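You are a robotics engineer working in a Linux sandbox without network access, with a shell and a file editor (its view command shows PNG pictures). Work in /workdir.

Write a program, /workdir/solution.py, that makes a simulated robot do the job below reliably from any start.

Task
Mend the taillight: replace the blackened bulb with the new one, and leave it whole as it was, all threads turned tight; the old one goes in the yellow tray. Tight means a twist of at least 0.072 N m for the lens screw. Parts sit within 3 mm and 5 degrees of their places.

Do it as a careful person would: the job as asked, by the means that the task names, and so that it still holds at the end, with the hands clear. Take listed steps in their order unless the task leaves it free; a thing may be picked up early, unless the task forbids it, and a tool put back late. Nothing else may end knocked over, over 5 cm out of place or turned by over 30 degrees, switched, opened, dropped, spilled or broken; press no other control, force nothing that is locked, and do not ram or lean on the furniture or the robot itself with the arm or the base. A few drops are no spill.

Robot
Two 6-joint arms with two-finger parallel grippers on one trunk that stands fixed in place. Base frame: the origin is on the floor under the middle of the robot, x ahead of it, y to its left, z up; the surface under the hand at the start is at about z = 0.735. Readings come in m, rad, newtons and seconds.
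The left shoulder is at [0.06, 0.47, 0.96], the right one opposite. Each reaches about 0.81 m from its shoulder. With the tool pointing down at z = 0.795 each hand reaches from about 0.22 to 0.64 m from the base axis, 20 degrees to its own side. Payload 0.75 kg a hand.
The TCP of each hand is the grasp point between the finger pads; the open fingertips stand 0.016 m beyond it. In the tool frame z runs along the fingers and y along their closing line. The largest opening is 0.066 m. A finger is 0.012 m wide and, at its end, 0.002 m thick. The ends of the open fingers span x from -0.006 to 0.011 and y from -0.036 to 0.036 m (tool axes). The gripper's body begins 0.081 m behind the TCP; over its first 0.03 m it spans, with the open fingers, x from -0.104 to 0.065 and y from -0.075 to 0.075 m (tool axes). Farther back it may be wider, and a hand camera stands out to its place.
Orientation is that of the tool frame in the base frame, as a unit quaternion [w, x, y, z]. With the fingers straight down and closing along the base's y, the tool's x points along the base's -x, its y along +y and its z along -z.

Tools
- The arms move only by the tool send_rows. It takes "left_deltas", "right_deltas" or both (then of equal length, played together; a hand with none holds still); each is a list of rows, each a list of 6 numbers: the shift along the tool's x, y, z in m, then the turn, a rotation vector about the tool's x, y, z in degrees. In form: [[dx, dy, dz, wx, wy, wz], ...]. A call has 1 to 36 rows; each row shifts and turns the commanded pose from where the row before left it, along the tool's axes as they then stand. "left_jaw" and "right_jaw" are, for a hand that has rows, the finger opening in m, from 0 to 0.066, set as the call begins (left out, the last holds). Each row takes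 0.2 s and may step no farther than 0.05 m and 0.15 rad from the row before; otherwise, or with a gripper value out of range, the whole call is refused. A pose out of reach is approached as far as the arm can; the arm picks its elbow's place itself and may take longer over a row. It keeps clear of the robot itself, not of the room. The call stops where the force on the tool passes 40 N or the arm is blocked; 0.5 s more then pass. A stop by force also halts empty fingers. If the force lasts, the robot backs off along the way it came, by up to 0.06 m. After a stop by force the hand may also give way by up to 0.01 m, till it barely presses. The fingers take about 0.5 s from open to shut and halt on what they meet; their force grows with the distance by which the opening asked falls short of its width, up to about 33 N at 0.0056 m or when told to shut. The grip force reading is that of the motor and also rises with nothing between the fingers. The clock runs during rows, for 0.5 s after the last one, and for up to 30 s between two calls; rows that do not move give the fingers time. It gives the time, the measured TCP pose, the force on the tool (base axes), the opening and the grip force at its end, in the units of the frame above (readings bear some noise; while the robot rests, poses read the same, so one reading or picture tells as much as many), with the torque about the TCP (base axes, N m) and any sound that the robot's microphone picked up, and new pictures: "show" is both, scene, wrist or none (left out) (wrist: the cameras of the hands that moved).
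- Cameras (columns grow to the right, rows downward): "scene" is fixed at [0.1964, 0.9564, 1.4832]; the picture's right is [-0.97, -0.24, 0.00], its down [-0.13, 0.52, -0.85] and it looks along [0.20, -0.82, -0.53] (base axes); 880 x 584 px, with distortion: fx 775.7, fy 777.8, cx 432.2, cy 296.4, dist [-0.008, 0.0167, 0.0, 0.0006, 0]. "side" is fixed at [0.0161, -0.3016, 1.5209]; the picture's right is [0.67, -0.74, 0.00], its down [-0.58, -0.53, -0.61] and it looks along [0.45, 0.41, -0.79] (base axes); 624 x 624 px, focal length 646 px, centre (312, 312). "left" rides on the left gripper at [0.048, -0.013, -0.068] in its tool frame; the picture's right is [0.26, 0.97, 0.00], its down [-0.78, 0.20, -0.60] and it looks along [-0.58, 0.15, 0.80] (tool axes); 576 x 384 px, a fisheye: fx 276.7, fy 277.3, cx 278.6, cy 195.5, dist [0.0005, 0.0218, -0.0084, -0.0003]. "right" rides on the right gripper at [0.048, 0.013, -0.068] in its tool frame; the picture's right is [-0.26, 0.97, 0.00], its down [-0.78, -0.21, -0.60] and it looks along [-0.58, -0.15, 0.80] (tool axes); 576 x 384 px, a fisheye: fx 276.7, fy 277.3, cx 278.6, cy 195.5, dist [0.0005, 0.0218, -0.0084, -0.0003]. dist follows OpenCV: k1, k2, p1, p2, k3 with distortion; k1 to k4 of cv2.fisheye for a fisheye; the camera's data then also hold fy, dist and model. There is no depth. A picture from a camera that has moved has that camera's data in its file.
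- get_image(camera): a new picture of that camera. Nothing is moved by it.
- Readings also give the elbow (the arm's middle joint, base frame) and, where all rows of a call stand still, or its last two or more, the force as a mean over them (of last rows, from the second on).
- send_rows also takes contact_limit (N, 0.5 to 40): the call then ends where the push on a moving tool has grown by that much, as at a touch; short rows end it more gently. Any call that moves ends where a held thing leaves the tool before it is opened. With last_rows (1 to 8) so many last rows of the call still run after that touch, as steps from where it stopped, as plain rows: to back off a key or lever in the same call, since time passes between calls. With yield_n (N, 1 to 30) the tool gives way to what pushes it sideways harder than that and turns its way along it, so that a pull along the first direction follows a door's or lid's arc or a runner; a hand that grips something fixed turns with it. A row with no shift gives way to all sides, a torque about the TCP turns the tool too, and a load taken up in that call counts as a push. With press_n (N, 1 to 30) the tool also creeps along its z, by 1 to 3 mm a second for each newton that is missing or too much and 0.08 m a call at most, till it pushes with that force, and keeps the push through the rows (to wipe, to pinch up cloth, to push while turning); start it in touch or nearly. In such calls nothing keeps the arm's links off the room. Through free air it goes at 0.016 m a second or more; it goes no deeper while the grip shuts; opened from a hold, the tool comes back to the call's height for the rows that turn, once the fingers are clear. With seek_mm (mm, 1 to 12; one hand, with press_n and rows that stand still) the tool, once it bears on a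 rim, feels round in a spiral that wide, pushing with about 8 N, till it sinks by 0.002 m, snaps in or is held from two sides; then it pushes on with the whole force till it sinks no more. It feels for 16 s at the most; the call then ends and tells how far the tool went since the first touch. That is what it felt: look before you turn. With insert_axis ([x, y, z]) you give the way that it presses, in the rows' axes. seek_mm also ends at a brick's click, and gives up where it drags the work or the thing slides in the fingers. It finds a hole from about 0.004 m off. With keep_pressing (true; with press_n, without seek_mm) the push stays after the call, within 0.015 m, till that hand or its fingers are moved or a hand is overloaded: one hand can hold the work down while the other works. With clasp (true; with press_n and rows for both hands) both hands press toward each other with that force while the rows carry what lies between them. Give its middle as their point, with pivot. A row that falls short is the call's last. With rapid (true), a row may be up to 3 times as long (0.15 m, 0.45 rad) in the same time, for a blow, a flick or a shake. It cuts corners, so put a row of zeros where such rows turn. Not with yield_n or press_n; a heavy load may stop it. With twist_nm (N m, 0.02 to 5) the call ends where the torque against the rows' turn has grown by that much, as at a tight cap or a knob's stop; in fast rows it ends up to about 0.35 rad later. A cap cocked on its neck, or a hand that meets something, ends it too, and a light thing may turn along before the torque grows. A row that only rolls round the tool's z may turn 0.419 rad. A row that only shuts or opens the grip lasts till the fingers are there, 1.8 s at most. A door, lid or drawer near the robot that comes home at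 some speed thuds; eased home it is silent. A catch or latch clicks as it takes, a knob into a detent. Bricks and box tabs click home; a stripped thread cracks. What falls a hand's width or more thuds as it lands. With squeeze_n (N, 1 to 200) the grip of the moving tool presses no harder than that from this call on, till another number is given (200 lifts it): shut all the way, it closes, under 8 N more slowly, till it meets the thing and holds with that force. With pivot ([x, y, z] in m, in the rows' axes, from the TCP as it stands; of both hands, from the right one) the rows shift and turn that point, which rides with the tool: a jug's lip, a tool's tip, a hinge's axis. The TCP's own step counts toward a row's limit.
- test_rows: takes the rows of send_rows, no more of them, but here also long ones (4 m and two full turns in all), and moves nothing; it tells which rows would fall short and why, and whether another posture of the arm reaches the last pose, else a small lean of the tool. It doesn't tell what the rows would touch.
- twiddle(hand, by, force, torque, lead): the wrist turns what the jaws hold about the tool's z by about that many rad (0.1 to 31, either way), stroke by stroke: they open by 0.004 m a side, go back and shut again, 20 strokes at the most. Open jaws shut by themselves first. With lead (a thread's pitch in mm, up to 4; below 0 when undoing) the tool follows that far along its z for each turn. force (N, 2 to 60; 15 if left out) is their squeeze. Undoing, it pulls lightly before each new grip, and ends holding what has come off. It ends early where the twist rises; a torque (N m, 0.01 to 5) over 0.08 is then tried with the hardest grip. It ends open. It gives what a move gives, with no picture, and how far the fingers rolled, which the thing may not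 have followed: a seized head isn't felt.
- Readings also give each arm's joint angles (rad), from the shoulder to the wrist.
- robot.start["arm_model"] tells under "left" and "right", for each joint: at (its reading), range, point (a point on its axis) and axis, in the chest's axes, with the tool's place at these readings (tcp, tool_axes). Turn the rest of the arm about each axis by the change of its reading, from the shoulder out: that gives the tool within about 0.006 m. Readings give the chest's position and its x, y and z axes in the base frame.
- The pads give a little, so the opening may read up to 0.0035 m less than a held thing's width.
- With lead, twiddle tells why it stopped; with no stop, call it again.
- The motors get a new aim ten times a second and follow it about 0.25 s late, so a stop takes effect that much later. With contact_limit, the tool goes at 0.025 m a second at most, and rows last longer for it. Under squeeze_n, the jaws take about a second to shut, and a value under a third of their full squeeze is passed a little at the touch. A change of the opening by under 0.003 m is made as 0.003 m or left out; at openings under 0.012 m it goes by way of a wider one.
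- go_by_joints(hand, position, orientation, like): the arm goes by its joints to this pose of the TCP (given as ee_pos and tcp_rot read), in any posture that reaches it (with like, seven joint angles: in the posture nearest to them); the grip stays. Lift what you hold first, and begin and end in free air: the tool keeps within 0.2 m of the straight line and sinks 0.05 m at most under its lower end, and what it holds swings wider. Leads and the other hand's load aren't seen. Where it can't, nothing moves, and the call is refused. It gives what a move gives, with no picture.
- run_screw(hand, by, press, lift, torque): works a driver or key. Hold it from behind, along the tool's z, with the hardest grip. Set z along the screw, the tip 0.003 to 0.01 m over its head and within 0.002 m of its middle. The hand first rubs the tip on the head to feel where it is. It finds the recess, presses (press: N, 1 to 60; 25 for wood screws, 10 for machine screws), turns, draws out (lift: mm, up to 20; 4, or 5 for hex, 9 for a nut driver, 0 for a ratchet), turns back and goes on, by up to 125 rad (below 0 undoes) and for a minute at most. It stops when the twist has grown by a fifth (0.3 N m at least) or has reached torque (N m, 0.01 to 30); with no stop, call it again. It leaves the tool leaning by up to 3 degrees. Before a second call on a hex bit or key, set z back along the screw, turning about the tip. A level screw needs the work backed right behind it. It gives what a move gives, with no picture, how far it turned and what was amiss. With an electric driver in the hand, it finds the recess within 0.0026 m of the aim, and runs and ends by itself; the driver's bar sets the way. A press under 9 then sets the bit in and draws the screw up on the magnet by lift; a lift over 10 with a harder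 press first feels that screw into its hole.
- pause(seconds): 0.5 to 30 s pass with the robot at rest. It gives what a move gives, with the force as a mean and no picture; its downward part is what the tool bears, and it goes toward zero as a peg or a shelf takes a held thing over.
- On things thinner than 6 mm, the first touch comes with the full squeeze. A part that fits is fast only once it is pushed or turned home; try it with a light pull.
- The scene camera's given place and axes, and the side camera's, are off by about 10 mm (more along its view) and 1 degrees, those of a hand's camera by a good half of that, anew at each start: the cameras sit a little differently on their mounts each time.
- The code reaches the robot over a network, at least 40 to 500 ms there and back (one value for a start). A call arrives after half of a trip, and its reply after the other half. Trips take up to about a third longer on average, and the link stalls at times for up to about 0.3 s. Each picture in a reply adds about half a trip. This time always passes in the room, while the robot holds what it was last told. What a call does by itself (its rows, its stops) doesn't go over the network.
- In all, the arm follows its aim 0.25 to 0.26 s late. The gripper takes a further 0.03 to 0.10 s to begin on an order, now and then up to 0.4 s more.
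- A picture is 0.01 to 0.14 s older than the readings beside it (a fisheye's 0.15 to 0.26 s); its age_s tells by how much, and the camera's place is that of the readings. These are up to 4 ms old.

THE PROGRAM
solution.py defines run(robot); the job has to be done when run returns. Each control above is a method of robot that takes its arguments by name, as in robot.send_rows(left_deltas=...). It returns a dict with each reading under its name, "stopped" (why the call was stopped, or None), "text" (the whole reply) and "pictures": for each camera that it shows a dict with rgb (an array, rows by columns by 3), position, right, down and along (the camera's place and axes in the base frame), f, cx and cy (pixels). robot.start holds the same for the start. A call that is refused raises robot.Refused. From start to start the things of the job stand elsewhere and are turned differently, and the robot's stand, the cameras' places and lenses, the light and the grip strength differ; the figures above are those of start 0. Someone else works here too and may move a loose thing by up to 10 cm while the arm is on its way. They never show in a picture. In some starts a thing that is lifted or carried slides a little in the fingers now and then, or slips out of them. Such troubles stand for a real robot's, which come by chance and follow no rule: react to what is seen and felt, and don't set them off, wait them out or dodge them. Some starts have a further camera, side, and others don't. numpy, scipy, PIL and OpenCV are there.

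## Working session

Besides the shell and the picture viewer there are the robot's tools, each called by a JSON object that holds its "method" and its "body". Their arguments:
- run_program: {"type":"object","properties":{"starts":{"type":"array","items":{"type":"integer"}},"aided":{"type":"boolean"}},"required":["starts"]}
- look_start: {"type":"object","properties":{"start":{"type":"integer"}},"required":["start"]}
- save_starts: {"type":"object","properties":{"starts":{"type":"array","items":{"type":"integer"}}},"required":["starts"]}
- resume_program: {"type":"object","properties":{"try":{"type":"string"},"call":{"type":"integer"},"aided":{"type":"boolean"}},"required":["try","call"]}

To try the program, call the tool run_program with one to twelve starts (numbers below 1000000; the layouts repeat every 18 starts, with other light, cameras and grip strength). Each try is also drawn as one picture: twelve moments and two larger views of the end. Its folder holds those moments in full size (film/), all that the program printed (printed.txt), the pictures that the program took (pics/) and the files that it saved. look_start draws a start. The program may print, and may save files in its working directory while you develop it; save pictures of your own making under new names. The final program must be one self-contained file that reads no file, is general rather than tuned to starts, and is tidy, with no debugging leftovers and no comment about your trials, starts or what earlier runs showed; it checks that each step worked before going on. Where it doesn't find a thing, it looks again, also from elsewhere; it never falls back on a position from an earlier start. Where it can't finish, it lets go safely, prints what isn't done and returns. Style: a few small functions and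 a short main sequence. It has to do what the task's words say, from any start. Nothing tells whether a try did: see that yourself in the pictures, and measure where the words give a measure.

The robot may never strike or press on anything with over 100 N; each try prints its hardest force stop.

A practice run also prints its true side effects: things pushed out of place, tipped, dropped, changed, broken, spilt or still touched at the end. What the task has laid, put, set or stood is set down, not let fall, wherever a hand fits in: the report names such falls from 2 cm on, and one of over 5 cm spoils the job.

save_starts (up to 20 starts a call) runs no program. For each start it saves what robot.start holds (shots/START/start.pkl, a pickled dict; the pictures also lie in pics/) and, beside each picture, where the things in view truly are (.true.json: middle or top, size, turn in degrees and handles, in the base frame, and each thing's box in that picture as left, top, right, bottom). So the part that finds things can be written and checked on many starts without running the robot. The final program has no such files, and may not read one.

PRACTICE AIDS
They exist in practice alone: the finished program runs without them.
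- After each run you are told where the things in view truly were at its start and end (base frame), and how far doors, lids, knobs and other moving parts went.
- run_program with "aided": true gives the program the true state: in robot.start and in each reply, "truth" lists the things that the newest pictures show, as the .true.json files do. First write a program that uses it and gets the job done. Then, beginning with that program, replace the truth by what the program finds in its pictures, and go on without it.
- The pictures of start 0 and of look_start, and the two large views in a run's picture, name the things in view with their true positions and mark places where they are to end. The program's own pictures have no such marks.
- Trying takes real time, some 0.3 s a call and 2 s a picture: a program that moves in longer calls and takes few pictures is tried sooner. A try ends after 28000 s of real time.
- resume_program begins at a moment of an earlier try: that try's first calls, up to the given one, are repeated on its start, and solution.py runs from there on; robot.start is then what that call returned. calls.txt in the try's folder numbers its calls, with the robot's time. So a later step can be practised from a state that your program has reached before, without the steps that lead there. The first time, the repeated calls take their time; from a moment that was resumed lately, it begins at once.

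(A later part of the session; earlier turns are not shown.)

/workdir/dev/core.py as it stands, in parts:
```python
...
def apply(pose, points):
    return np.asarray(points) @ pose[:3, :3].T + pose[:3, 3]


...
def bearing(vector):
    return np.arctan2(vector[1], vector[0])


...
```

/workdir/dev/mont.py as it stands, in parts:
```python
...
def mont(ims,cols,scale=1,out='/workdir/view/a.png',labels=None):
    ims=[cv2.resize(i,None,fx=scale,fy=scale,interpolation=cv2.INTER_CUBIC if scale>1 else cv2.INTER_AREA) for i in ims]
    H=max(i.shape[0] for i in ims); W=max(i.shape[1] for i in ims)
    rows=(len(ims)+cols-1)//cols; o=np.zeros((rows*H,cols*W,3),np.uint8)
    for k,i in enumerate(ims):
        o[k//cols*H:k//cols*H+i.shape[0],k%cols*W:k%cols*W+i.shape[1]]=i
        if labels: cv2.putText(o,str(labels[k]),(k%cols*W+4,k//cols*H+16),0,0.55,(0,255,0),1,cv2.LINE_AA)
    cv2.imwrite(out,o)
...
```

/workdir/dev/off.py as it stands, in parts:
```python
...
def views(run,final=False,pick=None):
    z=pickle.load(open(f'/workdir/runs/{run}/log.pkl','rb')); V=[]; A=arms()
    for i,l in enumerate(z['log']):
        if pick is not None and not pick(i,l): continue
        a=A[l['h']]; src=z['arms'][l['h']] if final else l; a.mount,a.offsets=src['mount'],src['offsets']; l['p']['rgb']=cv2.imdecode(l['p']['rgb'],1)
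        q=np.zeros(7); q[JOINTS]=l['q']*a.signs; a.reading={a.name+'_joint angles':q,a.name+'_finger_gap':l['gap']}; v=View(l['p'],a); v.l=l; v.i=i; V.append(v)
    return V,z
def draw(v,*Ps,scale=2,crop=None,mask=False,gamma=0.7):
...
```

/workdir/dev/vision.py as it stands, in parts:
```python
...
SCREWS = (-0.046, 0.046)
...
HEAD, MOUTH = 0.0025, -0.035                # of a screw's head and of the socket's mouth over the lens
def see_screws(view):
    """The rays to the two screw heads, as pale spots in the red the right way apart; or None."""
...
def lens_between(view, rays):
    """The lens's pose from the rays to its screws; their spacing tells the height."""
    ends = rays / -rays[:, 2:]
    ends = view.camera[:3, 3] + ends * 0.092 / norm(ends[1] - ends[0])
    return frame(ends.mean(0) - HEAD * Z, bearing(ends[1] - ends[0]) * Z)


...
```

{"method": "run_program", "body": {"starts": [105,111,112,113], "aided": true}}

```text
start 105: the program ran to its end; ended at 848 s after 503 calls; force stops 0; side effects: none; picture: runs/053_start105/film.png
truly, at the start (base frame, m): taillight body middle [0.388, -0.032, 0.767], turned -67.0 degrees; red tail lens middle [0.394, -0.03, 0.773], turned -67.0 degrees; new bulb middle [0.297, -0.137, 0.754], turned 112.0 degrees; lens screw middle [0.376, 0.013, 0.787], turned -67.0 degrees; lens screw middle [0.412, -0.072, 0.787], turned -67.0 degrees; yellow tray top [0.378, 0.132, 0.749], turned 56.0 degrees; yellow tray middle [0.378, 0.132, 0.76], turned 56.0 degrees; taillight parts board middle [0.339, 0.0, 0.746], turned -96.0 degrees; taillight leaflet middle [0.672, 0.041, 0.868], turned -96.0 degrees; orange cross screwdriver middle [0.236, -0.13, 0.76], turned -96.0 degrees; orange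 work shirt middle [0.539, 0.495, 0.781], its own corners (two of the hem, then the upper outer ends) [[0.499, 0.535, 0.737], [0.433, 0.461, 0.737], [0.555, 0.435, 0.736], [0.463, 0.602, 0.736]], the middle of its top edge [0.54, 0.497, 0.737], 12% lying open
truly, at the end (base frame, m): taillight body middle [0.268, 0.108, 0.767], turned 88.0 degrees; red tail lens middle [0.338, 0.378, 0.756], turned 90.0 degrees; new bulb middle [0.298, -0.138, 0.754], turned 112.0 degrees; lens screw middle [0.351, 0.329, 0.779], turned 119.0 degrees; lens screw middle [0.338, 0.423, 0.77], turned 123.0 degrees; blackened bulb middle [0.261, 0.109, 0.773], turned 88.0 degrees; yellow tray top [0.395, 0.139, 0.749], turned 58.0 degrees; orange cross screwdriver middle [0.236, -0.131, 0.76], turned -96.0 degrees; yellow patch lead middle [0.464, -0.515, 0.737]; yellow tray middle [0.395, 0.139, 0.76], turned 58.0 degrees; orange work shirt middle [0.539, 0.495, 0.781], its own corners (two of the hem, then the upper outer ends) [[0.499, 0.535, 0.737], [0.433, 0.461, 0.737], [0.555, 0.435, 0.736], [0.463, 0.602, 0.736]], the middle of its top edge [0.54, 0.497, 0.737], 12% lying open; yellow plug middle [0.559, -0.479, 0.741], turned -90.0 degrees; red patch lead middle [0.464, -0.645, 0.737]
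5 0.4728]
pre left 0.8971 [-0.4965 -0.4244  0.1878] 0.1103
take left 0.0553
carry: the left hand does not get to [0.266 0.107 0.797]
== carry 383.9
lens left 0.7286 [0.2796 0.1053 0.7987] 90.9234 [ 4.2712 -0.123 ]
pre left 0.6286 [ 1.5324  3.2953 -6.1265] 0.4841
take left 0.0553
set [-0.5682  1.127  -0.6841] 0.0553
lens left 0.8581 [0.2655 0.1071 0.7929] 89.3875 [0.0385 0.3408]
== undo_screw 428.2
lens right 0.8581 [0.2663 0.1062 0.7924] 90.3287 [-1.0432 -0.6689]
pre right 0.9205 [-0.7834  2.0344 -1.8519] -0.4842
take right 0.0553
head [-1.0246 -1.7292 -0.908 ] 0.1602 [0.6947 0.7714 0.4535] (0.787, 0)
.................head [-1.0646  1.0523  3.6566] 0.195 [0.6591 0.7205 0.4763] (0.792, 30)
== take_off_lens 600.3
lens left 0.7467 [0.2665 0.1064 0.7938] 88.9627 [ 0.7087 -0.133 ]
pre right 0.875 [-0.3378  1.0981 -0.2003] 0.3084
take right 0.0557
pre left 0.8923 [ 0.2974 -1.0931 -1.1011] 0.1361
take left 0.0549
  pinned FL [-0.1 -1.1 -0.2] FR [1.8 1.7 8.8] zR 771.7 0.0606 [('body', 273, 107, 767, 0), ('crew', 266, 61, 792, 0), ('crew', 268, 153, 792, 0), ('lens', 267, 107, 774, 0)]
  8 [23.9427 -0.6438] FL [ 1.1 -1.1 -2.2] FR [-0.3  2.2 12.4] zR 771.1 0.0606 [('body', 268, 108, 767, 0), ('crew', 268, 153, 810, 1), ('crew', 277, 59, 816, 39), ('crew', 277, 59, 816, 41), ('lens', 268, 107, 797, 1)]
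  up FL [ 0.3 -0.9 -2.1] FR [-0.3  2.2 12.4] zR 771.1 0.0606 [('body', 268, 108, 767, 0), ('crew', 268, 154, 852, 1), ('crew', 278, 60, 860, 54), ('lens', 267, 108, 839, 1)]
set [ 0.1837  0.0678 -0.6063] 0.0549
lens left 0.9178 [0.3387 0.3763 0.7772] -89.7587 [0.4602 0.1666]
== discard_bulb 700.9
body left 0.7301 [0.2619 0.1073 0.7943] 87.7136 [ 0.9671 -0.0501]
socket [0.1246 0.1449]
body right 0.8529 [0.2627 0.1081 0.793 ] 87.9968 [-0.0994  0.236 ]
discard_bulb: the right hand does not get to [0.262 0.092 0.773]
== discard_bulb 753.5
body left 0.8219 [0.2615 0.1073 0.7936] 87.6217 [ 0.4172 -0.0052]
socket [0.1662 0.1502]
body right 0.7607 [0.263  0.1084 0.7932] 88.0193 [0.3924 0.5208]
discard_bulb: the right hand does not get to [0.262 0.092 0.773]
== discard_bulb 797.5
body left 0.701 [0.2617 0.1074 0.7939] 87.6943 [ 0.6113 -0.0324]
socket [0.1896 0.1504]
body right 0.7915 [0.2631 0.1081 0.7929] 87.9794 [0.1044 0.4307]
discard_bulb: the right hand does not get to [0.263 0.092 0.773]
Stopped: discard_bulb failed 3 times. Not done: put the old bulb in the tray; put the new bulb in; press it home; put the lens on; tighten the screws; set the taillight back in its place

start 111: the program ran to its end; ended at 897 s after 474 calls; force stops 0; side effects: none; picture: runs/053_start111/film.png
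truly, at the start (base frame, m): taillight body middle [0.426, -0.105, 0.767], turned -90.0 degrees; red tail lens middle [0.432, -0.105, 0.773], turned -90.0 degrees; new bulb middle [0.323, -0.318, 0.754], turned -138.0 degrees; lens screw middle [0.433, -0.059, 0.787], turned -90.0 degrees; lens screw middle [0.432, -0.151, 0.787], turned -90.0 degrees; yellow tray top [0.44, 0.052, 0.749], turned -91.0 degrees; yellow tray middle [0.44, 0.052, 0.76], turned -91.0 degrees; orange cross screwdriver middle [0.284, -0.284, 0.76], turned -91.0 degrees; taillight parts board middle [0.376, -0.146, 0.746], turned -91.0 degrees; taillight leaflet middle [0.693, -0.102, 0.868], turned -84.0 degrees; orange work shirt middle [0.589, 0.345, 0.781], its own corners (two of the hem, then the upper outer ends) [[0.549, 0.385, 0.737], [0.483, 0.31, 0.737], [0.605, 0.285, 0.736], [0.513, 0.451, 0.736]], the middle of its top edge [0.59, 0.347, 0.737], 12% lying open
truly, at the end (base frame, m): taillight body middle [0.325, 0.032, 0.767], turned 88.0 degrees; red tail lens middle [0.302, 0.29, 0.756], turned 90.0 degrees; new bulb middle [0.324, -0.318, 0.755], turned -138.0 degrees; lens screw middle [0.302, 0.244, 0.77], turned 54.0 degrees; lens screw middle [0.302, 0.335, 0.77], turned 47.0 degrees; blackened bulb middle [0.418, -0.17, 0.755], turned 15.0 degrees; yellow tray top [0.44, 0.052, 0.749], turned -91.0 degrees; orange cross screwdriver middle [0.284, -0.285, 0.76], turned -91.0 degrees; taillight parts board middle [0.376, -0.147, 0.746], turned -91.0 degrees; orange work shirt middle [0.589, 0.345, 0.781], its own corners (two of the hem, then the upper outer ends) [[0.549, 0.385, 0.737], [0.483, 0.31, 0.737], [0.605, 0.285, 0.736], [0.513, 0.451, 0.736]],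 the middle of its top edge [0.59, 0.347, 0.737], 12% lying open
04 0.0285 0.7935] 90.2965 [-0.4445  0.4987]
== undo_screw 428.2
lens right 0.7209 [0.321  0.0298 0.7939] 89.686 [-0.4657 -1.2255]
pre right 0.9432 [ 0.3585  1.7286 -0.7319] -0.9915
take right 0.0551
head [-1.44   -2.8782 -1.1969] 0.1643 [0.6169 0.7042 0.423 ] (0.787, 0)
.................head [2.7296 0.5388 3.8043] 0.4216 [0.5075 0.5534 0.463 ] (0.792, -7)
== take_off_lens 620.6
lens left 0.7296 [0.323  0.028  0.7951] 89.2607 [ 0.9473 -1.4614]
pre right 0.875 [ 0.9525  2.9017 -0.6259] -1.9786
take right 0.0557
pre left 0.9067 [-1.4902 -1.7289 -1.1229] 0.851
take left 0.0551
  pinned FL [ 1.2 -1.2  0.3] FR [-1.1  1.  10.3] zR 773.9 0.0606 [('body', 330, 33, 767, 0), ('crew', 322, -13, 792, 0), ('crew', 325, 79, 792, 0), ('lens', 324, 33, 774, 0)]
  8 [13.1601 -0.8805] FL [ 2.6 -2.9 -4.1] FR [ 1.3  1.8 12.5] zR 773.0 0.0609 [('body', 324, 33, 767, 0), ('crew', 319, -11, 798, 16), ('crew', 319, -10, 797, 3), ('crew', 324, 81, 804, 5), ('lens', 322, 37, 786, 5)]
  14 [41.6928 -6.8051] FL [ 1.6 -0.1 -2.2] FR [ 0.6  2.1 20.3] zR 767.1 0.0609 [('body', 324, 33, 767, 0), ('crew', 322, -13, 825, 4), ('crew', 326, 78, 831, 4), ('lens', 324, 34, 814, 4)]
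  up FL [-0.5  0.2 -1.9] FR [ 0.6  2.1 20.3] zR 767.1 0.0609 [('body', 324, 33, 767, 0), ('crew', 322, -12, 845, 4), ('crew', 326, 79, 851, 4), ('lens', 324, 36, 835, 4)]
set [ 2.1365  1.1449 -1.1814] 0.0551
lens left 0.8402 [0.3046 0.286  0.7762] -89.4906 [-0.4303 -0.2979]
== discard_bulb 740.3
body left 0.8205 [0.3168 0.0288 0.7936] 88.9627 [0.1565 0.4159]
socket [0.2455 0.2321]
body right 0.8576 [0.318  0.0311 0.7947] 87.9008 [-0.2519  0.0035]
take left 0.0215
[ 800.2 heard: pop ]
pull 8 [ 2.9402 -7.09   13.555 ] [ 0.2 -0.3 -4.4] 0.0215 [ 0.4  3.8 16. ]
pull 12 [  5.4154 -12.5937  27.3973] [-0.2  0.  -3.5] 0.0215 [ 0.   4.7 26.3]
discard_bulb: the left arm stopped: stopped in row 32 (left hand): the arm was blocked (hand on the other arm); the commanded pose is now the measured one
== discard_bulb 839.4
body left 0.8046 [0.318  0.0283 0.7936] 88.8765 [0.0095 0.4063]
socket [0.6638 0.5933]
in tray [0.149  0.0584]
discard_bulb: the old bulb is not in the tray
== discard_bulb 868.2
body left 0.7264 [0.318  0.0282 0.7933] 88.8782 [0.04  0.423]
socket [0.6287 0.719 ]
in tray [0.1502 0.1105]
discard_bulb: the old bulb is not in the tray
Stopped: discard_bulb failed 3 times. Not done: put the old bulb in the tray; put the new bulb in; press it home; put the lens on; tighten the screws; set the taillight back in its place

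start 112: the program ran to its end; ended at 536 s after 375 calls; force stops 0; side effects: none; picture: runs/053_start112/film.png
truly, at the start (base frame, m): taillight body middle [0.385, -0.029, 0.767], turned -68.0 degrees; red tail lens middle [0.391, -0.026, 0.773], turned -68.0 degrees; new bulb middle [0.359, -0.168, 0.754], turned -135.0 degrees; lens screw middle [0.373, 0.016, 0.787], turned -68.0 degrees; lens screw middle [0.409, -0.069, 0.787], turned -68.0 degrees; yellow tray top [0.414, 0.129, 0.749], turned -90.0 degrees; orange cross screwdriver middle [0.263, -0.21, 0.76], turned -90.0 degrees; taillight parts board middle [0.354, -0.07, 0.746], turned -90.0 degrees; yellow tray middle [0.414, 0.129, 0.76], turned -90.0 degrees; taillight leaflet middle [0.685, -0.028, 0.868], turned -104.0 degrees
truly, at the end (base frame, m): taillight body middle [0.385, -0.029, 0.767], turned -68.0 degrees; red tail lens middle [0.391, -0.026, 0.773], turned -68.0 degrees; new bulb middle [0.359, -0.168, 0.754], turned -135.0 degrees; lens screw middle [0.373, 0.016, 0.787], turned -68.0 degrees; lens screw middle [0.409, -0.069, 0.787], turned -68.0 degrees; yellow tray top [0.414, 0.129, 0.749], turned -90.0 degrees; orange cross screwdriver middle [0.263, -0.21, 0.76], turned -90.0 degrees; taillight parts board middle [0.354, -0.07, 0.746], turned -90.0 degrees; yellow tray middle [0.414, 0.129, 0.76], turned -90.0 degrees; yellow patch lead middle [0.514, -0.515, 0.737]; orange work shirt middle [0.589, 0.495, 0.781], its own corners (two of the hem, then the upper outer ends) [[0.549, 0.535, 0.737], [0.483, 0.46, 0.737], [0.605, 0.435, 0.736], [0.513, 0.601, 0.736]], the middle of its top edge [0.59, 0.497, 0.737], 12% lying open
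== get_ready 0.0
calibrate left 0.9189 [3.9486 2.7869 7.2534] [-0.      0.1507 -0.235  -0.7262  3.0617  1.9592] [0.6415 0.4508 0.9609 0.4876 0.4767 0.7119 0.9983] [ 0.3806 -0.0294] -67.1081
calibrate right 0.9831 [-4.5495  3.6209  3.5631] [ 0.      4.3003 -2.8428 -4.7569 16.7644 43.9597] [20.7392 19.3001 16.8636 47.863  47.6612] [ 0.3701 -0.1234] -105.3165
get_ready: the right arm's pictures do not agree
== get_ready 177.5
calibrate left 0.927 [3.9086 2.7969 7.2084] [-0.      0.0374 -0.0652 -0.6717  3.1401  0.8495] [0.768  0.5327 1.0477 0.655  0.5814 1.6865 0.1784] [ 0.3802 -0.0284] -66.0993
get_ready: the right arm's pictures do not agree
== get_ready 356.3
calibrate left 0.9054 [3.9393 2.7874 7.2422] [ 0.      0.0676 -0.1479 -0.8095  3.1948  3.011 ] [0.6056 0.331  0.8037 0.978  0.4776 1.1242 0.4584] [ 0.3795 -0.029 ] -68.2481
get_ready: the right arm's pictures do not agree
Stopped: get_ready failed 3 times. Not done: find the taillight; take the lens off; put the old bulb in the tray; put the new bulb in; press it home; put the lens on; tighten the screws; set the taillight back in its place

start 113: the program ran to its end; ended at 1529 s after 850 calls; force stops 0; side effects: none; picture: runs/053_start113/film.png
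truly, at the start (base frame, m): taillight body middle [0.315, -0.043, 0.767], turned -74.0 degrees; red tail lens middle [0.322, -0.041, 0.773], turned -74.0 degrees; new bulb middle [0.467, -0.231, 0.759], turned -157.0 degrees; lens screw middle [0.309, 0.003, 0.787], turned -74.0 degrees; lens screw middle [0.334, -0.085, 0.787], turned -74.0 degrees; yellow tray top [0.43, 0.099, 0.749], turned -84.0 degrees; orange cross screwdriver middle [0.313, -0.253, 0.76], turned -84.0 degrees; yellow tray middle [0.43, 0.099, 0.76], turned -84.0 degrees; taillight parts board middle [0.389, -0.105, 0.746], turned -84.0 degrees; taillight leaflet middle [0.723, -0.157, 0.868], turned -82.0 degrees
truly, at the end (base frame, m): taillight body middle [0.315, -0.042, 0.767], turned -75.0 degrees; red tail lens middle [0.321, -0.04, 0.773], turned -74.0 degrees; new bulb middle [0.321, -0.04, 0.773], turned 103.0 degrees; lens screw middle [0.309, 0.004, 0.787], turned -143.0 degrees; lens screw middle [0.333, -0.085, 0.787], turned 94.0 degrees; blackened bulb middle [0.419, 0.105, 0.759], turned -173.0 degrees; yellow tray top [0.429, 0.098, 0.749], turned -84.0 degrees; orange cross screwdriver middle [0.313, -0.255, 0.76], turned -84.0 degrees; taillight parts board middle [0.389, -0.107, 0.746], turned -84.0 degrees; orange work shirt middle [0.589, 0.395, 0.781], its own corners (two of the hem, then the upper outer ends) [[0.549, 0.435, 0.737], [0.483, 0.36, 0.737], [0.605, 0.335, 0.736], [0.513, 0.501, 0.736]], the middle of its top edge [0.59, 0.397, 0.737], 12% lying open; yellow tray middle [0.429, 0.098, 0.76], turned -84.0 degrees
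F [ 1.1  1.7 -3.5] 0.0215 ([0.312, 0.022, 0.782], -95.0, 3) ([0.318, 0.027, 0.767], 87.0)
feel [0.958  2.9709 9.3553] [-3.5 -2.9 10.4]
held 0.8339 0.0 0.0
refit 0.4082 [-2.5128  5.8082]
  aimed 868.8 est [ 3.5 -5.8 13. ] F [-0.7 -1.2  0.2] 0.0215 ([0.313, 0.018, 0.784], -95.0, 3) ([0.317, 0.024, 0.767], 87.0)
feel [ 0.8906 -0.2743  3.7854] [-3.2 -3.9  5.9]
  let go 887.3 est [-0.5 -0.2 62.5] F [ 1.6  1.1 -1.6] 0.0374 ([0.309, 0.024, 0.774], -95.0, 0) ([0.316, 0.024, 0.767], 87.0)
body right 0.8084 [0.3162 0.0221 0.7945] 85.8545 [-0.0247 -0.3931]
socket [ 0.0435 -0.0256]
== press_bulb 897.5
body left 0.8191 [0.315  0.0219 0.794 ] 86.8682 [-0.0851 -0.1387]
top [ 0.3863 -1.4781  1.8996]
push 8 [ 0.4 -0.6 11.7] [316.901   18.1804 809.8537]
push 11 [-1.3  0.8 17. ] [316.901   18.1804 809.8537]
[ 924.0 heard: snap ]
push 14 [ 0.6 -1.9 19.4] [317.2063  18.6511 809.3122]
== put_on_lens 929.0
body left 0.8119 [0.3148 0.0221 0.794 ] 86.843 [-0.0701 -0.111 ]
lens left 0.6894 [0.3207 0.2854 0.7785] -89.5274 [-0.0611 -1.0558]
pre left 0.9459 [ 0.0694  0.8234 -0.0184] -0.5566
take left 0.0554
in hand 0.9661 [-0.0786  0.093  -0.2364] [-0.2523  0.2452  0.1965]
set [-0.8817 -0.1606  0.2221] 0.0554
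lens left 0.7333 [0.3139 0.0228 0.7937] -93.1447 [-0.5972  1.387 ]
== tighten_screw 994.5
lens right 0.7688 [0.3146 0.021  0.7942] 86.1091 [-0.0877 -0.3762]
pre right 0.9318 [ 0.1537  0.7246 -0.486 ] -0.2078
take right 0.0552
head [-1.1425  0.9055  5.1052] 0.5217 [0.6269 0.696  0.3406] (0.792, -180)
.............tS31:head [-0.1815  1.8703 -0.0278] 0.1966 [0.6411 0.6949 0.3633] (0.787, -179)
.174 S5:176 .173 S10:170 .167 S20:166 == carry 1203.9
lens left 0.7483 [0.3145 0.0245 0.7945] 84.3419 [-0.1519 -0.4881]
pre left 0.8133 [ 0.0892  1.3193 -0.2806] 0.1408
take left 0.0554
set [0.4909 0.4346 0.8702] 0.0554
lens left 0.8411 [0.3192 0.0275 0.7941] -90.2067 [-0.6736  0.2172]
== tighten_screw 1260.3
lens right 0.8228 [0.3202 0.0263 0.7941] -91.0471 [ 0.3733 -0.3453]
pre right 0.8864 [ 0.1854  0.7229 -0.5959] -0.1628
take right 0.055
head [-1.9289  0.0392  5.2262] 0.2469 [0.6427 0.6931 0.3462] (0.792, -30)
.............ttS9:head [-0.452   1.3394 -0.1041] 0.1908 [0.6191 0.6971 0.3827] (0.787, -55)
.-56 S4:-57 .-66 S23:-67 .-68 S25:-69 == carry 1476.7
lens left 0.8235 [0.317  0.0322 0.7948] -90.8814 [-0.0329 -0.3108]
pre left 0.92 [ 0.0526 -0.2127  0.2394] -0.1117
take left 0.0554
set [-0.6261 -0.22    0.3348] 0.0554
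lens left 0.8981 [ 0.326  -0.0421  0.794 ] -74.2031 [-1.0659  0.5105]
```

```bash
cd /workdir; cut -c1-200 runs/053_start105/printed.txt | head -32; echo; cut -c1-200 runs/053_start111/printed.txt | head -30;  echo; cut -c1-200 runs/053_start113/printed.txt | head -75
```

```text
== get_ready 0.0
calibrate left 0.9066 [-10.0033   2.0448   7.5238] [ 0.     -0.182   0.2372 -0.58   -0.5447  0.5831] [0.3177 0.2646 0.2762 0.6042 0.5835 1.2445 0.5509 1.1536] [ 0.3935 -0.0306] -66.4908
calibrate right 0.9622 [-4.9229 -7.1947  7.3106] [-0.     -0.2662  0.0993  1.9788  1.0987 -1.1867] [0.146  0.5631 0.2525 0.3719 1.1806 0.9359 0.3746] [ 0.3851 -0.0252] -65.0973
align [-0.0688 -1.0002]
spot [0.266 0.107] -90.0
== carry 112.5
lens left 0.6645 [ 0.3926 -0.0301  0.792 ] -66.647 [-1.6778  0.6915]
pre left 1.0 [ 0.5854 -1.6756  1.9046] 0.1019
take left 0.0553
set [-0.0728  1.0126  0.6278] 0.0553
lens left 0.9262 [0.2658 0.1084 0.7933] -90.4132 [0.2855 0.296 ]
== undo_screw 164.4
lens right 0.8442 [0.2667 0.108  0.7929] -89.7183 [-0.7453 -0.0313]
pre right 0.8068 [-1.524   1.1898 -2.4708] -0.1179
take right 0.0553
head [ 1.0898 -1.0552 -1.7728] 0.2344 [0.632  0.7491 0.5084] (0.787, 0)
.................head [-0.2885 -1.1872  4.1791] 0.399 [0.6858 0.7336 0.4679] (0.792, 19)
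== carry 332.4
lens left 0.9267 [0.2672 0.1075 0.7937] -91.5039 [0.0845 0.4728]
pre left 0.8971 [-0.4965 -0.4244  0.1878] 0.1103
take left 0.0553
carry: the left hand does not get to [0.266 0.107 0.797]
== carry 383.9
lens left 0.7286 [0.2796 0.1053 0.7987] 90.9234 [ 4.2712 -0.123 ]
pre left 0.6286 [ 1.5324  3.2953 -6.1265] 0.4841
take left 0.0553
set [-0.5682  1.127  -0.6841] 0.0553
lens left 0.8581 [0.2655 0.1071 0.7929] 89.3875 [0.0385 0.3408]
== undo_screw 428.2
lens right 0.8581 [0.2663 0.1062 0.7924] 90.3287 [-1.0432 -0.6689]
pre right 0.9205 [-0.7834  2.0344 -1.8519] -0.4842
take right 0.0553

== get_ready 0.0
calibrate left 0.8771 [ 2.9005 -4.7436  0.4475] [ 0.      0.1646 -0.2338  0.3117 -1.0757  3.9372] [0.9075 1.3983 0.5817 0.845  0.7589 1.4714 0.3215 0.5188] [ 0.4373 -0.1062] -89.1532
calibrate right 0.9535 [ 7.8501 -5.1825 -2.7603] [-0.     -0.2351 -0.1823  1.7434  3.8108 -3.5263] [0.5838 0.9683 0.2599 0.8431 0.4    0.1996] [ 0.4185 -0.0985] -88.9714
align [-0.6624 -1.881 ]
spot [0.32  0.026] -90.0
== carry 129.6
lens right 0.7368 [ 0.4306 -0.1115  0.7946] -90.5643 [-1.999  -0.7032]
pre right 0.8947 [-1.3598  1.646  -0.6042] 0.3581
take right 0.0554
set [ 0.246  -0.0573 -1.5156] 0.0554
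lens left 0.7547 [0.3193 0.0239 0.7922] -89.5694 [-1.0081  1.4317]
== undo_screw 183.1
lens right 0.6331 [0.3196 0.0248 0.7933] -90.0475 [-0.7455 -1.5497]
pre right 0.8864 [ 0.1882  1.6258 -1.2975] -0.9676
take right 0.0551
head [-1.9638 -3.2889 -1.7889] 0.128 [0.6364 0.7181 0.3919] (0.787, 0)
.................head [-0.2323 -0.1979  3.8354] 0.2269 [0.5326 0.5989 0.4479] (0.792, -14)
== carry 368.8
lens left 0.8428 [0.3214 0.0238 0.793 ] -90.2683 [-0.9891  1.1778]
pre left 0.8718 [-0.537   0.6172  1.1934] -0.2059
take left 0.0554
set [-0.5238  0.9477  0.381 ] 0.0554
lens left 0.8228 [0.3204 0.0285 0.7935] 90.2965 [-0.4445  0.4987]
== undo_screw 428.2
lens right 0.7209 [0.321  0.0298 0.7939] 89.686 [-0.4657 -1.2255]
pre right 0.9432 [ 0.3585  1.7286 -0.7319] -0.9915
take right 0.0551
head [-1.44   -2.8782 -1.1969] 0.1643 [0.6169 0.7042 0.423 ] (0.787, 0)
.................head [2.7296 0.5388 3.8043] 0.4216 [0.5075 0.5534 0.463 ] (0.792, -7)
== take_off_lens 620.6

== get_ready 0.0
calibrate left 0.9014 [-1.1679 -3.6961 -9.7418] [-0.     -0.5768  0.0853 -1.7094 -1.9833  0.6005] [0.3495 0.8726 0.8762 0.734  0.4566 0.1054 0.3908] [ 0.3244 -0.0442] -74.0423
calibrate right 0.9405 [1.7985 3.814  2.9069] [ 0.     -0.4037  0.4063  2.5085  0.954  -0.3719] [0.4825 0.2496 0.9458 0.8362 0.3901 1.5752 0.1923] [ 0.3118 -0.0342] -72.8561
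align [ 0.233  -1.9408]
spot [0.32  0.026] -90.0
== carry 113.0
lens left 0.8931 [ 0.3267 -0.0427  0.7942] -73.9764 [-1.1938  0.2109]
pre left 0.8933 [ 0.1604 -0.2143 -0.0479] 0.1149
take left 0.0554
set [ 0.4735  0.7269 -0.0916] 0.0554
lens left 0.6711 [0.3204 0.0274 0.7948] -89.8836 [ 0.7934 -1.013 ]
== undo_screw 157.9
lens right 0.7875 [0.3214 0.0273 0.7946] -90.8756 [ 0.3627 -0.3042]
pre right 0.9545 [ 0.9563  0.166  -0.6079] -0.2148
take right 0.055
head [-2.4628  0.1955  0.0853] 0.2099 [0.674  0.7359 0.3308] (0.787, 0)
.................head [4.4907 1.1035 4.9317] 0.315 [0.5187 0.654  0.4423] (0.792, 36)
== carry 334.2
lens left 0.875 [0.324  0.0287 0.7945] -93.1304 [-0.5116  0.3978]
pre left 0.9333 [-0.1787  0.5962  0.4634] -0.1437
take left 0.0554
set [-1.3141 -0.547  -0.2288] 0.0554
lens left 0.8808 [0.3185 0.0262 0.7944] 90.6711 [0.0636 0.4612]
== undo_screw 386.2
lens right 0.7673 [0.3199 0.0249 0.7947] 89.8319 [-0.1701 -0.3895]
pre right 0.8864 [-0.413   0.3824 -1.1265] -0.276
take right 0.055
head [-2.0157  0.115  -0.3386] 0.2425 [0.662  0.7535 0.3462] (0.787, 0)
.................head [3.6039 1.565  5.0441] 0.1571 [0.5571 0.6884 0.4227] (0.792, -10)
== take_off_lens 561.3
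lens left 0.9869 [0.3196 0.0253 0.7949] 88.8087 [ 0.3635 -0.9284]
pre right 0.9205 [1.3681 0.2249 0.0044] -1.3545
take right 0.0556
pre left 0.9306 [ 0.6657  0.8519 -0.1631] 0.7967
take left 0.055
  pinned FL [ 1.7 -1.9  0.1] FR [-1.2 -0.2 12.8] zR 775.5 0.0606 [('body', 322, 27, 767, 0), ('crew', 314, -18, 792, 0), ('crew', 317, 73, 792, 0), ('lens', 316, 28, 774, 0)]
  8 [18.3078 -2.3601] FL [-0.4  0.2 -1.5] FR [ 1.4  1.7 15.1] zR 773.1 0.0607 [('body', 319, 29, 767, 0), ('crew', 314, -16, 805, 0), ('crew', 317, 76, 805, 0), ('lens', 316, 30, 792, 0)]
  up FL [ 0.5  1.8 -1.3] FR [ 1.4  1.7 15.1] zR 773.1 0.0607 [('body', 319, 29, 767, 0), ('crew', 313, -16, 846, 0), ('crew', 317, 76, 846, 0), ('lens', 315, 30, 832, 0)]
set [ 1.2836 -0.4833  0.7661] 0.055
lens left 0.9329 [0.3212 0.2859 0.7782] -89.9342 [-0.622  -0.0407]
== discard_bulb 666.6
body left 0.6941 [0.3171 0.0269 0.7938] 87.7131 [-0.2405  0.2386]
socket [0.2166 0.2306]
body right 0.8506 [0.3178 0.0265 0.7946] 86.7272 [ 0.2773 -0.1483]
take left 0.0216
[ 720.1 heard: pop ]
pull 8 [ 2.2447 -5.8528 12.0245] [-0.2 -0.1 -4.9] 0.0216 [-0.5  0.4 20.6]
pull 12 [  4.3743 -13.4106  25.1128] [ 1.  -1.8 -5.2] 0.0216 [-0.3  2.  26.8]
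tray [0.4325 0.0985 0.749 ] (array([0.4361, 0.096 , 0.749 ]), np.True_)
set [-0.2685  0.4179 -1.1978] 0.0216
in tray [0.7689 0.7026]
== fit_bulb 770.2
body right 0.7036 [0.3188 0.0261 0.7951] 86.0252 [ 0.1347 -0.1652]
socket [0.8936 0.8109]
bulb [ 0.4593 -0.2413  0.7559] 0.181 [0.7852 0.9129 0.9086] [0.904  0.3719 0.2108] 0.893
grasp -0.25 1.07
down [3.2006 2.5706 7.2714]
take right 0.0215
held 0.8409 -2.0 1.1459
refit 0.5234 [-0.7442 -4.7261]
  aimed 834.9 est [ 0.9  4.3 11.6] F [ 0.4 -0.2  0.3] 0.0215 ([0.312, 0.027, 0.783], -95.0, 4) ([0.319, 0.028, 0.767], 87.0)
feel [ 3.222   2.6297 10.4001] [-1.7 -3.3 10.5]
held 0.8348 0.0 -0.573
refit 0.4776 [-0.1489 -3.9921]
  aimed 850.5 est [ 1.   3.4 11.7] F [ 1.1  1.7 -3.5] 0.0215 ([0.312, 0.022, 0.782], -95.0, 3) ([0.318, 0.027, 0.767], 87.0)
feel [0.958  2.9709 9.3553] [-3.5 -2.9 10.4]
held 0.8339 0.0 0.0
refit 0.4082 [-2.5128  5.8082]
  aimed 868.8 est [ 3.5 -5.8 13. ] F [-0.7 -1.2  0.2] 0.0215 ([0.313, 0.018, 0.784], -95.0, 3) ([0.317, 0.024, 0.767], 87.0)
feel [ 0.8906 -0.2743  3.7854] [-3.2 -3.9  5.9]
  let go 887.3 est [-0.5 -0.2 62.5] F [ 1.6  1.1 -1.6] 0.0374 ([0.309, 0.024, 0.774], -95.0, 0) ([0.316, 0.024, 0.767], 87.0)
body right 0.8084 [0.3162 0.0221 0.7945] 85.8545 [-0.0247 -0.3931]
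socket [ 0.0435 -0.0256]
== press_bulb 897.5
body left 0.8191 [0.315  0.0219 0.794 ] 86.8682 [-0.0851 -0.1387]
```

View /workdir/runs/053_start111/film.png

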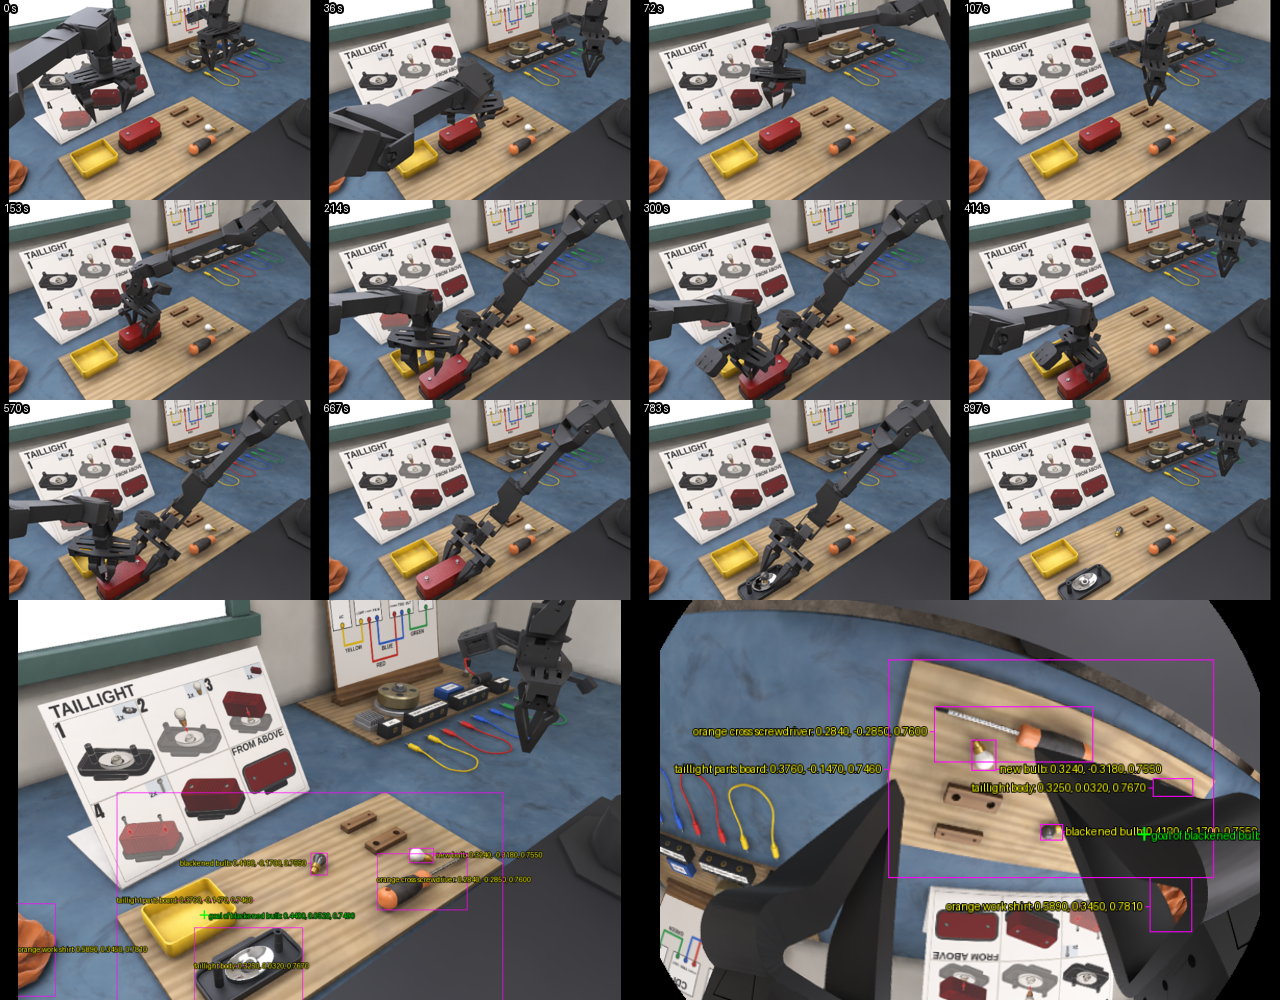

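```bash
cd /workdir; ls -l --time-style=full-iso runs/053_start*/printed.txt runs/053_start*/solution.py solution.py runs/053_start*/film.png; nproc; uptime; grep -n "" runs/053_start111/calls.txt | sed -n 425,460p | cut -c1-200
```

```text
-rw-r--r-- 1 agent agent 1469490 1970-01-01 00:00:00.000000000 +0000 runs/053_start105/film.png
-rw-r--r-- 1 agent agent    3566 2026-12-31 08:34:44.047306250 +0000 runs/053_start105/printed.txt
-rw-r--r-- 1 agent agent   67701 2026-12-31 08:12:32.223738711 +0000 runs/053_start105/solution.py
-rw-r--r-- 1 agent agent 1660343 1970-01-01 00:00:00.000000000 +0000 runs/053_start111/film.png
-rw-r--r-- 1 agent agent    3704 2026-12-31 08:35:58.633596432 +0000 runs/053_start111/printed.txt
-rw-r--r-- 1 agent agent   67701 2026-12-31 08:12:32.492414851 +0000 runs/053_start111/solution.py
-rw-r--r-- 1 agent agent 1572092 1970-01-01 00:00:00.000000000 +0000 runs/053_start112/film.png
-rw-r--r-- 1 agent agent    1112 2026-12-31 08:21:40.514678227 +0000 runs/053_start112/printed.txt
-rw-r--r-- 1 agent agent   67701 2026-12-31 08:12:32.707857392 +0000 runs/053_start112/solution.py
-rw-r--r-- 1 agent agent 1560939 1970-01-01 00:00:00.000000000 +0000 runs/053_start113/film.png
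-rw-r--r-- 1 agent agent    5983 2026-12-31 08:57:43.446376264 +0000 runs/053_start113/printed.txt
-rw-r--r-- 1 agent agent   67701 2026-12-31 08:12:32.834566111 +0000 runs/053_start113/solution.py
-rw-r--r-- 1 agent agent   67701 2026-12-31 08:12:14.078027572 +0000 solution.py
2
 14:28:39 up 1 day,  1:49,  0 users,  load average: 0.00, 0.00, 0.00
425:425 802.9 s send_rows
426:426 804.7 s send_rows
427:427 806.9 s send_rows
428:428 810.0 s send_rows
429:429 811.6 s send_rows
430:430 819.7 s send_rows
431:431 826.8 s send_rows
432:432 828.0 s send_rows
433:433 829.4 s send_rows
434:434 830.5 s send_rows
435:435 833.1 s send_rows
436:436 834.2 s send_rows
437:437 836.6 s send_rows
438:438 839.4 s send_rows
439:439 842.1 s go_by_joints
440:440 843.3 s send_rows
441:441 845.4 s go_by_joints
442:442 846.6 s send_rows
443:443 847.7 s send_rows
444:444 849.4 s go_by_joints
445:445 850.5 s send_rows
446:446 853.0 s go_by_joints
447:447 854.1 s send_rows
448:448 855.9 s send_rows
449:449 857.6 s go_by_joints
450:450 858.7 s send_rows
451:451 861.0 s go_by_joints
452:452 862.1 s send_rows
453:453 863.5 s send_rows
454:454 864.7 s send_rows
455:455 867.1 s send_rows
456:456 868.2 s send_rows
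457:457 869.2 s send_rows
458:458 871.3 s go_by_joints
459:459 872.4 s send_rows
460:460 873.6 s send_rows
```

```bash
cd /workdir/dev; cat > r1.py <<'E'
from off import *
V,z=views('053_start112',pick=lambda i,l:l['h']=='right' and l['t']<180)
ims=[]
for v in V[:24]:
    r=see_screws(v); P=[]
    if r is not None: L=lens_between(v,r); P=[apply(L,np.outer(SCREWS,X)+HEAD*Z)]; print(round(v.l['t']),v.l['tag'][:3],L[:3,3],np.degrees(bearing(L[:,0])).round())
    else: print(round(v.l['t']),v.l['tag'][:3],None)
    if v.gap>0.05: ims.append(draw(v,*P,scale=1))
mont(ims[:12],4,0.7)
E
python3 r1.py; cat mont.py
```

```text
46 ['look_at', 'vantages', 'find_lens'] [ 0.3957 -0.0449  0.7948] -70.0
48 ['look_at', 'calibrate', 'get_ready'] [ 0.3948 -0.0425  0.7952] -70.0
51 ['calibrate', 'get_ready', 'attempts'] [ 0.3951 -0.0419  0.7957] -70.0
54 ['look_at', 'calibrate', 'get_ready'] None
57 ['look_at', 'calibrate', 'get_ready'] [ 0.3904 -0.0228  0.798 ] -71.0
60 ['calibrate', 'get_ready', 'attempts'] None
66 ['look_at', 'calibrate', 'get_ready'] None
69 ['look_at', 'calibrate', 'get_ready'] [ 0.3893 -0.041   0.7934] -71.0
71 ['calibrate', 'get_ready', 'attempts'] [ 0.3886 -0.0404  0.7934] -71.0
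76 ['look_at', 'calibrate', 'get_ready'] [ 0.3963 -0.0368  0.7904] -70.0
79 ['look_at', 'calibrate', 'get_ready'] [ 0.6182 -0.1534  0.7612] -103.0
82 ['look_at', 'calibrate', 'get_ready'] None
89 ['look_at', 'vantages', 'find_lens'] None
91 ['look_at', 'vantages', 'find_lens'] None
93 ['look_at', 'vantages', 'find_lens'] None
96 ['look_at', 'vantages', 'find_lens'] [ 0.4437 -0.3289  0.7776] -140.0
99 ['look_at', 'calibrate', 'get_ready'] None
102 ['look_at', 'calibrate', 'get_ready'] [ 0.5565 -0.2682  0.7772] -145.0
104 ['calibrate', 'get_ready', 'attempts'] None
108 ['look_at', 'calibrate', 'get_ready'] None
113 ['look_at', 'calibrate', 'get_ready'] [0.5238 0.031  0.8006] -111.0
115 ['calibrate', 'get_ready', 'attempts'] [0.5247 0.0277 0.8027] -111.0
120 ['look_at', 'calibrate', 'get_ready'] None
123 ['look_at', 'calibrate', 'get_ready'] None
import sys,cv2,numpy as np
def mont(ims,cols,scale=1,out='/workdir/view/a.png',labels=None):
    ims=[cv2.resize(i,None,fx=scale,fy=scale,interpolation=cv2.INTER_CUBIC if scale>1 else cv2.INTER_AREA) for i in ims]
    H=max(i.shape[0] for i in ims); W=max(i.shape[1] for i in ims)
    rows=(len(ims)+cols-1)//cols; o=np.zeros((rows*H,cols*W,3),np.uint8)
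    for k,i in enumerate(ims):
        o[k//cols*H:k//cols*H+i.shape[0],k%cols*W:k%cols*W+i.shape[1]]=i
        if labels: cv2.putText(o,str(labels[k]),(k%cols*W+4,k//cols*H+16),0,0.55,(0,255,0),1,cv2.LINE_AA)
    cv2.imwrite(out,o)
if __name__=='__main__':
    mont([cv2.imread(f) for f in sys.argv[3:]],int(sys.argv[1]),float(sys.argv[2]),labels=[f.split('/')[-1][:-4] for f in sys.argv[3:]])
```

View /workdir/view/a.png

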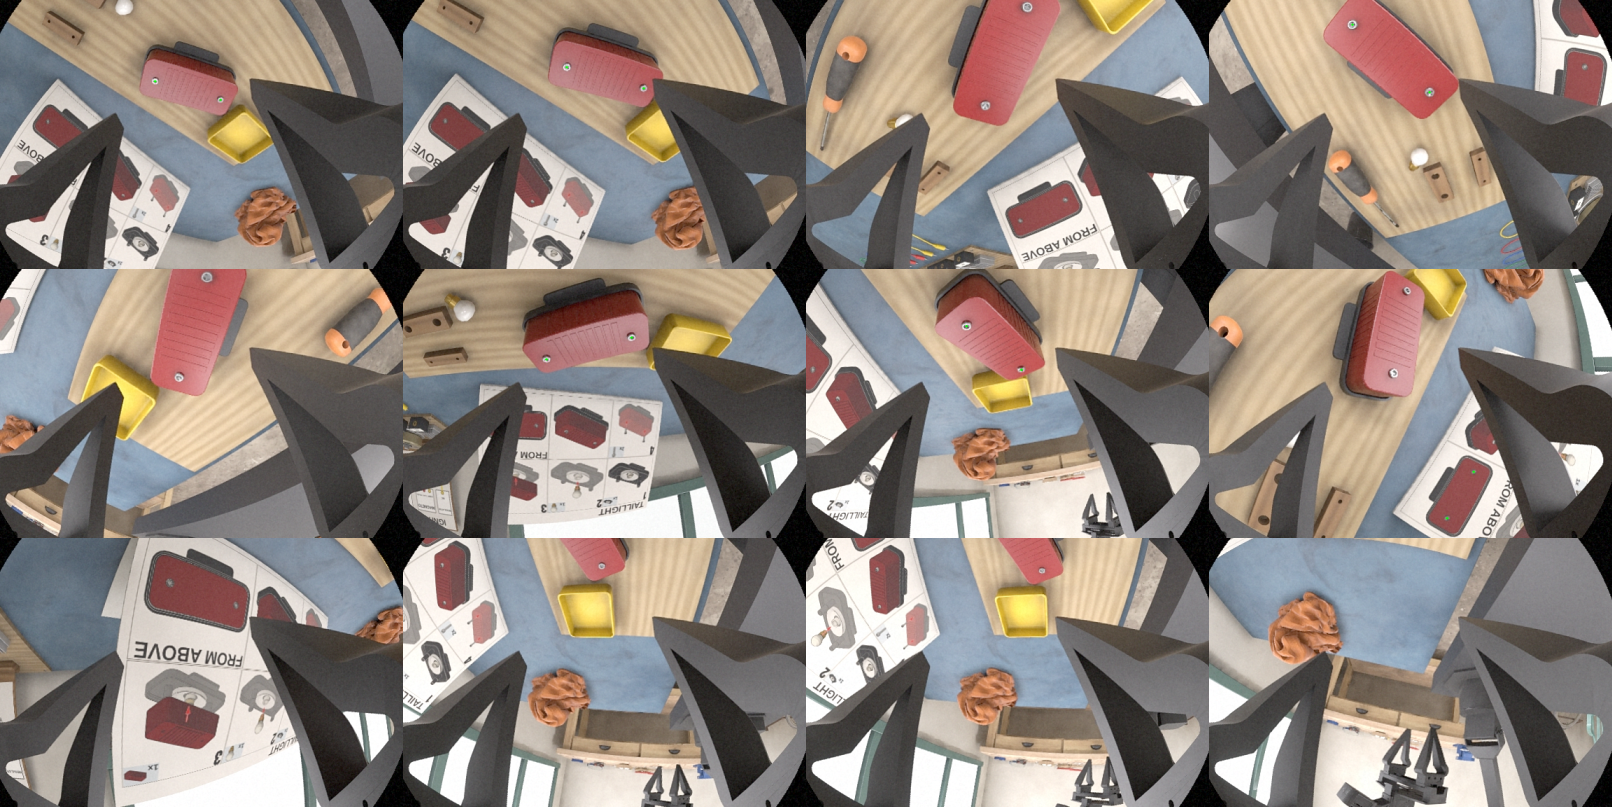

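```bash
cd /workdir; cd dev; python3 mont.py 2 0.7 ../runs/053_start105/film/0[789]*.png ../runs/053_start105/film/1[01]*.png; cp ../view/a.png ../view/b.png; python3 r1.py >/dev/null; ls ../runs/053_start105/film
```

```text
00_0s.png
01_40s.png
02_65s.png
03_105s.png
04_151s.png
05_213s.png
06_266s.png
07_370s.png
08_510s.png
09_664s.png
10_738s.png
11_848s.png
```

```bash
cd /workdir; awk '$2>640 && $2<800' runs/053_start105/calls.txt | cut -c1-60 | tr '\n' ';' | cut -c1-2500; echo; ls runs/053_start105/pics | grep png | tail -42 | tr '\n' ' '
```

```text
372 640.5 s send_rows;373 641.9 s send_rows;374 643.3 s send_rows;375 645.9 s go_by_joints;376 648.4 s send_rows;377 649.9 s send_rows;378 650.9 s send_rows;379 653.0 s send_rows;380 654.4 s send_rows;381 656.6 s send_rows;382 658.1 s send_rows;383 658.2 s get_image;384 658.3 s get_image;385 659.3 s send_rows;386 661.5 s send_rows;387 661.5 s get_image;388 661.6 s get_image;389 664.5 s send_rows;390 664.5 s get_image;391 664.6 s get_image;392 666.0 s send_rows;393 672.4 s send_rows;394 674.0 s send_rows;395 677.0 s send_rows;396 680.2 s send_rows;397 681.5 s send_rows;398 682.9 s send_rows;399 684.3 s send_rows;400 685.5 s send_rows;401 686.6 s send_rows;402 687.8 s send_rows;403 690.6 s send_rows;404 691.4 s send_rows;405 693.6 s send_rows;406 696.8 s go_by_joints;407 697.8 s send_rows;408 699.9 s go_by_joints;409 700.9 s send_rows;410 704.3 s send_rows;411 706.8 s go_by_joints;412 707.6 s send_rows;413 709.6 s send_rows;414 711.0 s go_by_joints;415 712.0 s send_rows;416 712.9 s send_rows;417 714.3 s go_by_joints;418 715.2 s send_rows;419 717.4 s go_by_joints;420 718.4 s send_rows;421 720.9 s send_rows;422 722.6 s go_by_joints;423 723.5 s send_rows;424 726.1 s go_by_joints;425 727.1 s send_rows;426 729.2 s go_by_joints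;427 730.2 s send_rows;428 731.9 s send_rows;429 735.0 s go_by_joints;430 737.6 s send_rows;431 739.0 s send_rows;432 740.4 s send_rows;433 742.0 s send_rows;434 743.1 s send_rows;435 743.9 s send_rows;436 744.7 s send_rows;437 745.5 s send_rows;438 746.2 s send_rows;439 747.2 s send_rows;440 748.2 s send_rows;441 750.5 s send_rows;442 753.5 s send_rows;443 756.2 s go_by_joints;444 757.0 s send_rows;445 758.4 s go_by_joints;446 759.4 s send_rows;447 760.2 s send_rows;448 761.7 s go_by_joints;449 762.6 s send_rows;450 764.8 s go_by_joints;451 765.8 s send_rows;452 768.2 s send_rows;453 770.1 s go_by_joints;454 771.1 s send_rows;455 773.7 s go_by_joints;456 774.7 s send_rows;457 776.8 s go_by_joints;458 777.8 s send_rows;459 779.5 s send_rows;460 782.6 s go_by_joints;461 785.4 s send_rows;462 786.7 s send_rows;463 788.1 s send_rows;464 788.9 s send_rows;465 789.6 s send_rows;466 790.4 s send_rows;467 791.2 s send_rows;468 792.2 s send_rows;469 793.1 s send_rows;470 794.5 s send_rows;471 797.5 s send_rows;

293_left.png 295_left.png 300_right.png 302_right.png 305_right.png 317_left.png 319_left.png 321_left.png 386_left.png 388_left.png 390_left.png 400_left.png 402_left.png 404_left.png 406_left.png 409_left.png 411_left.png 416_right.png 426_left.png 431_right.png 432_left.png 435_right.png 436_left.png 439_right.png 440_left.png 456_left.png 459_left.png 465_left.png 468_left.png 470_left.png 475_right.png 477_right.png 497_left.png 500_left.png 502_left.png 507_right.png 510_right.png 528_left.png 531_left.png 533_left.png 539_right.png 541_right.png 
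```

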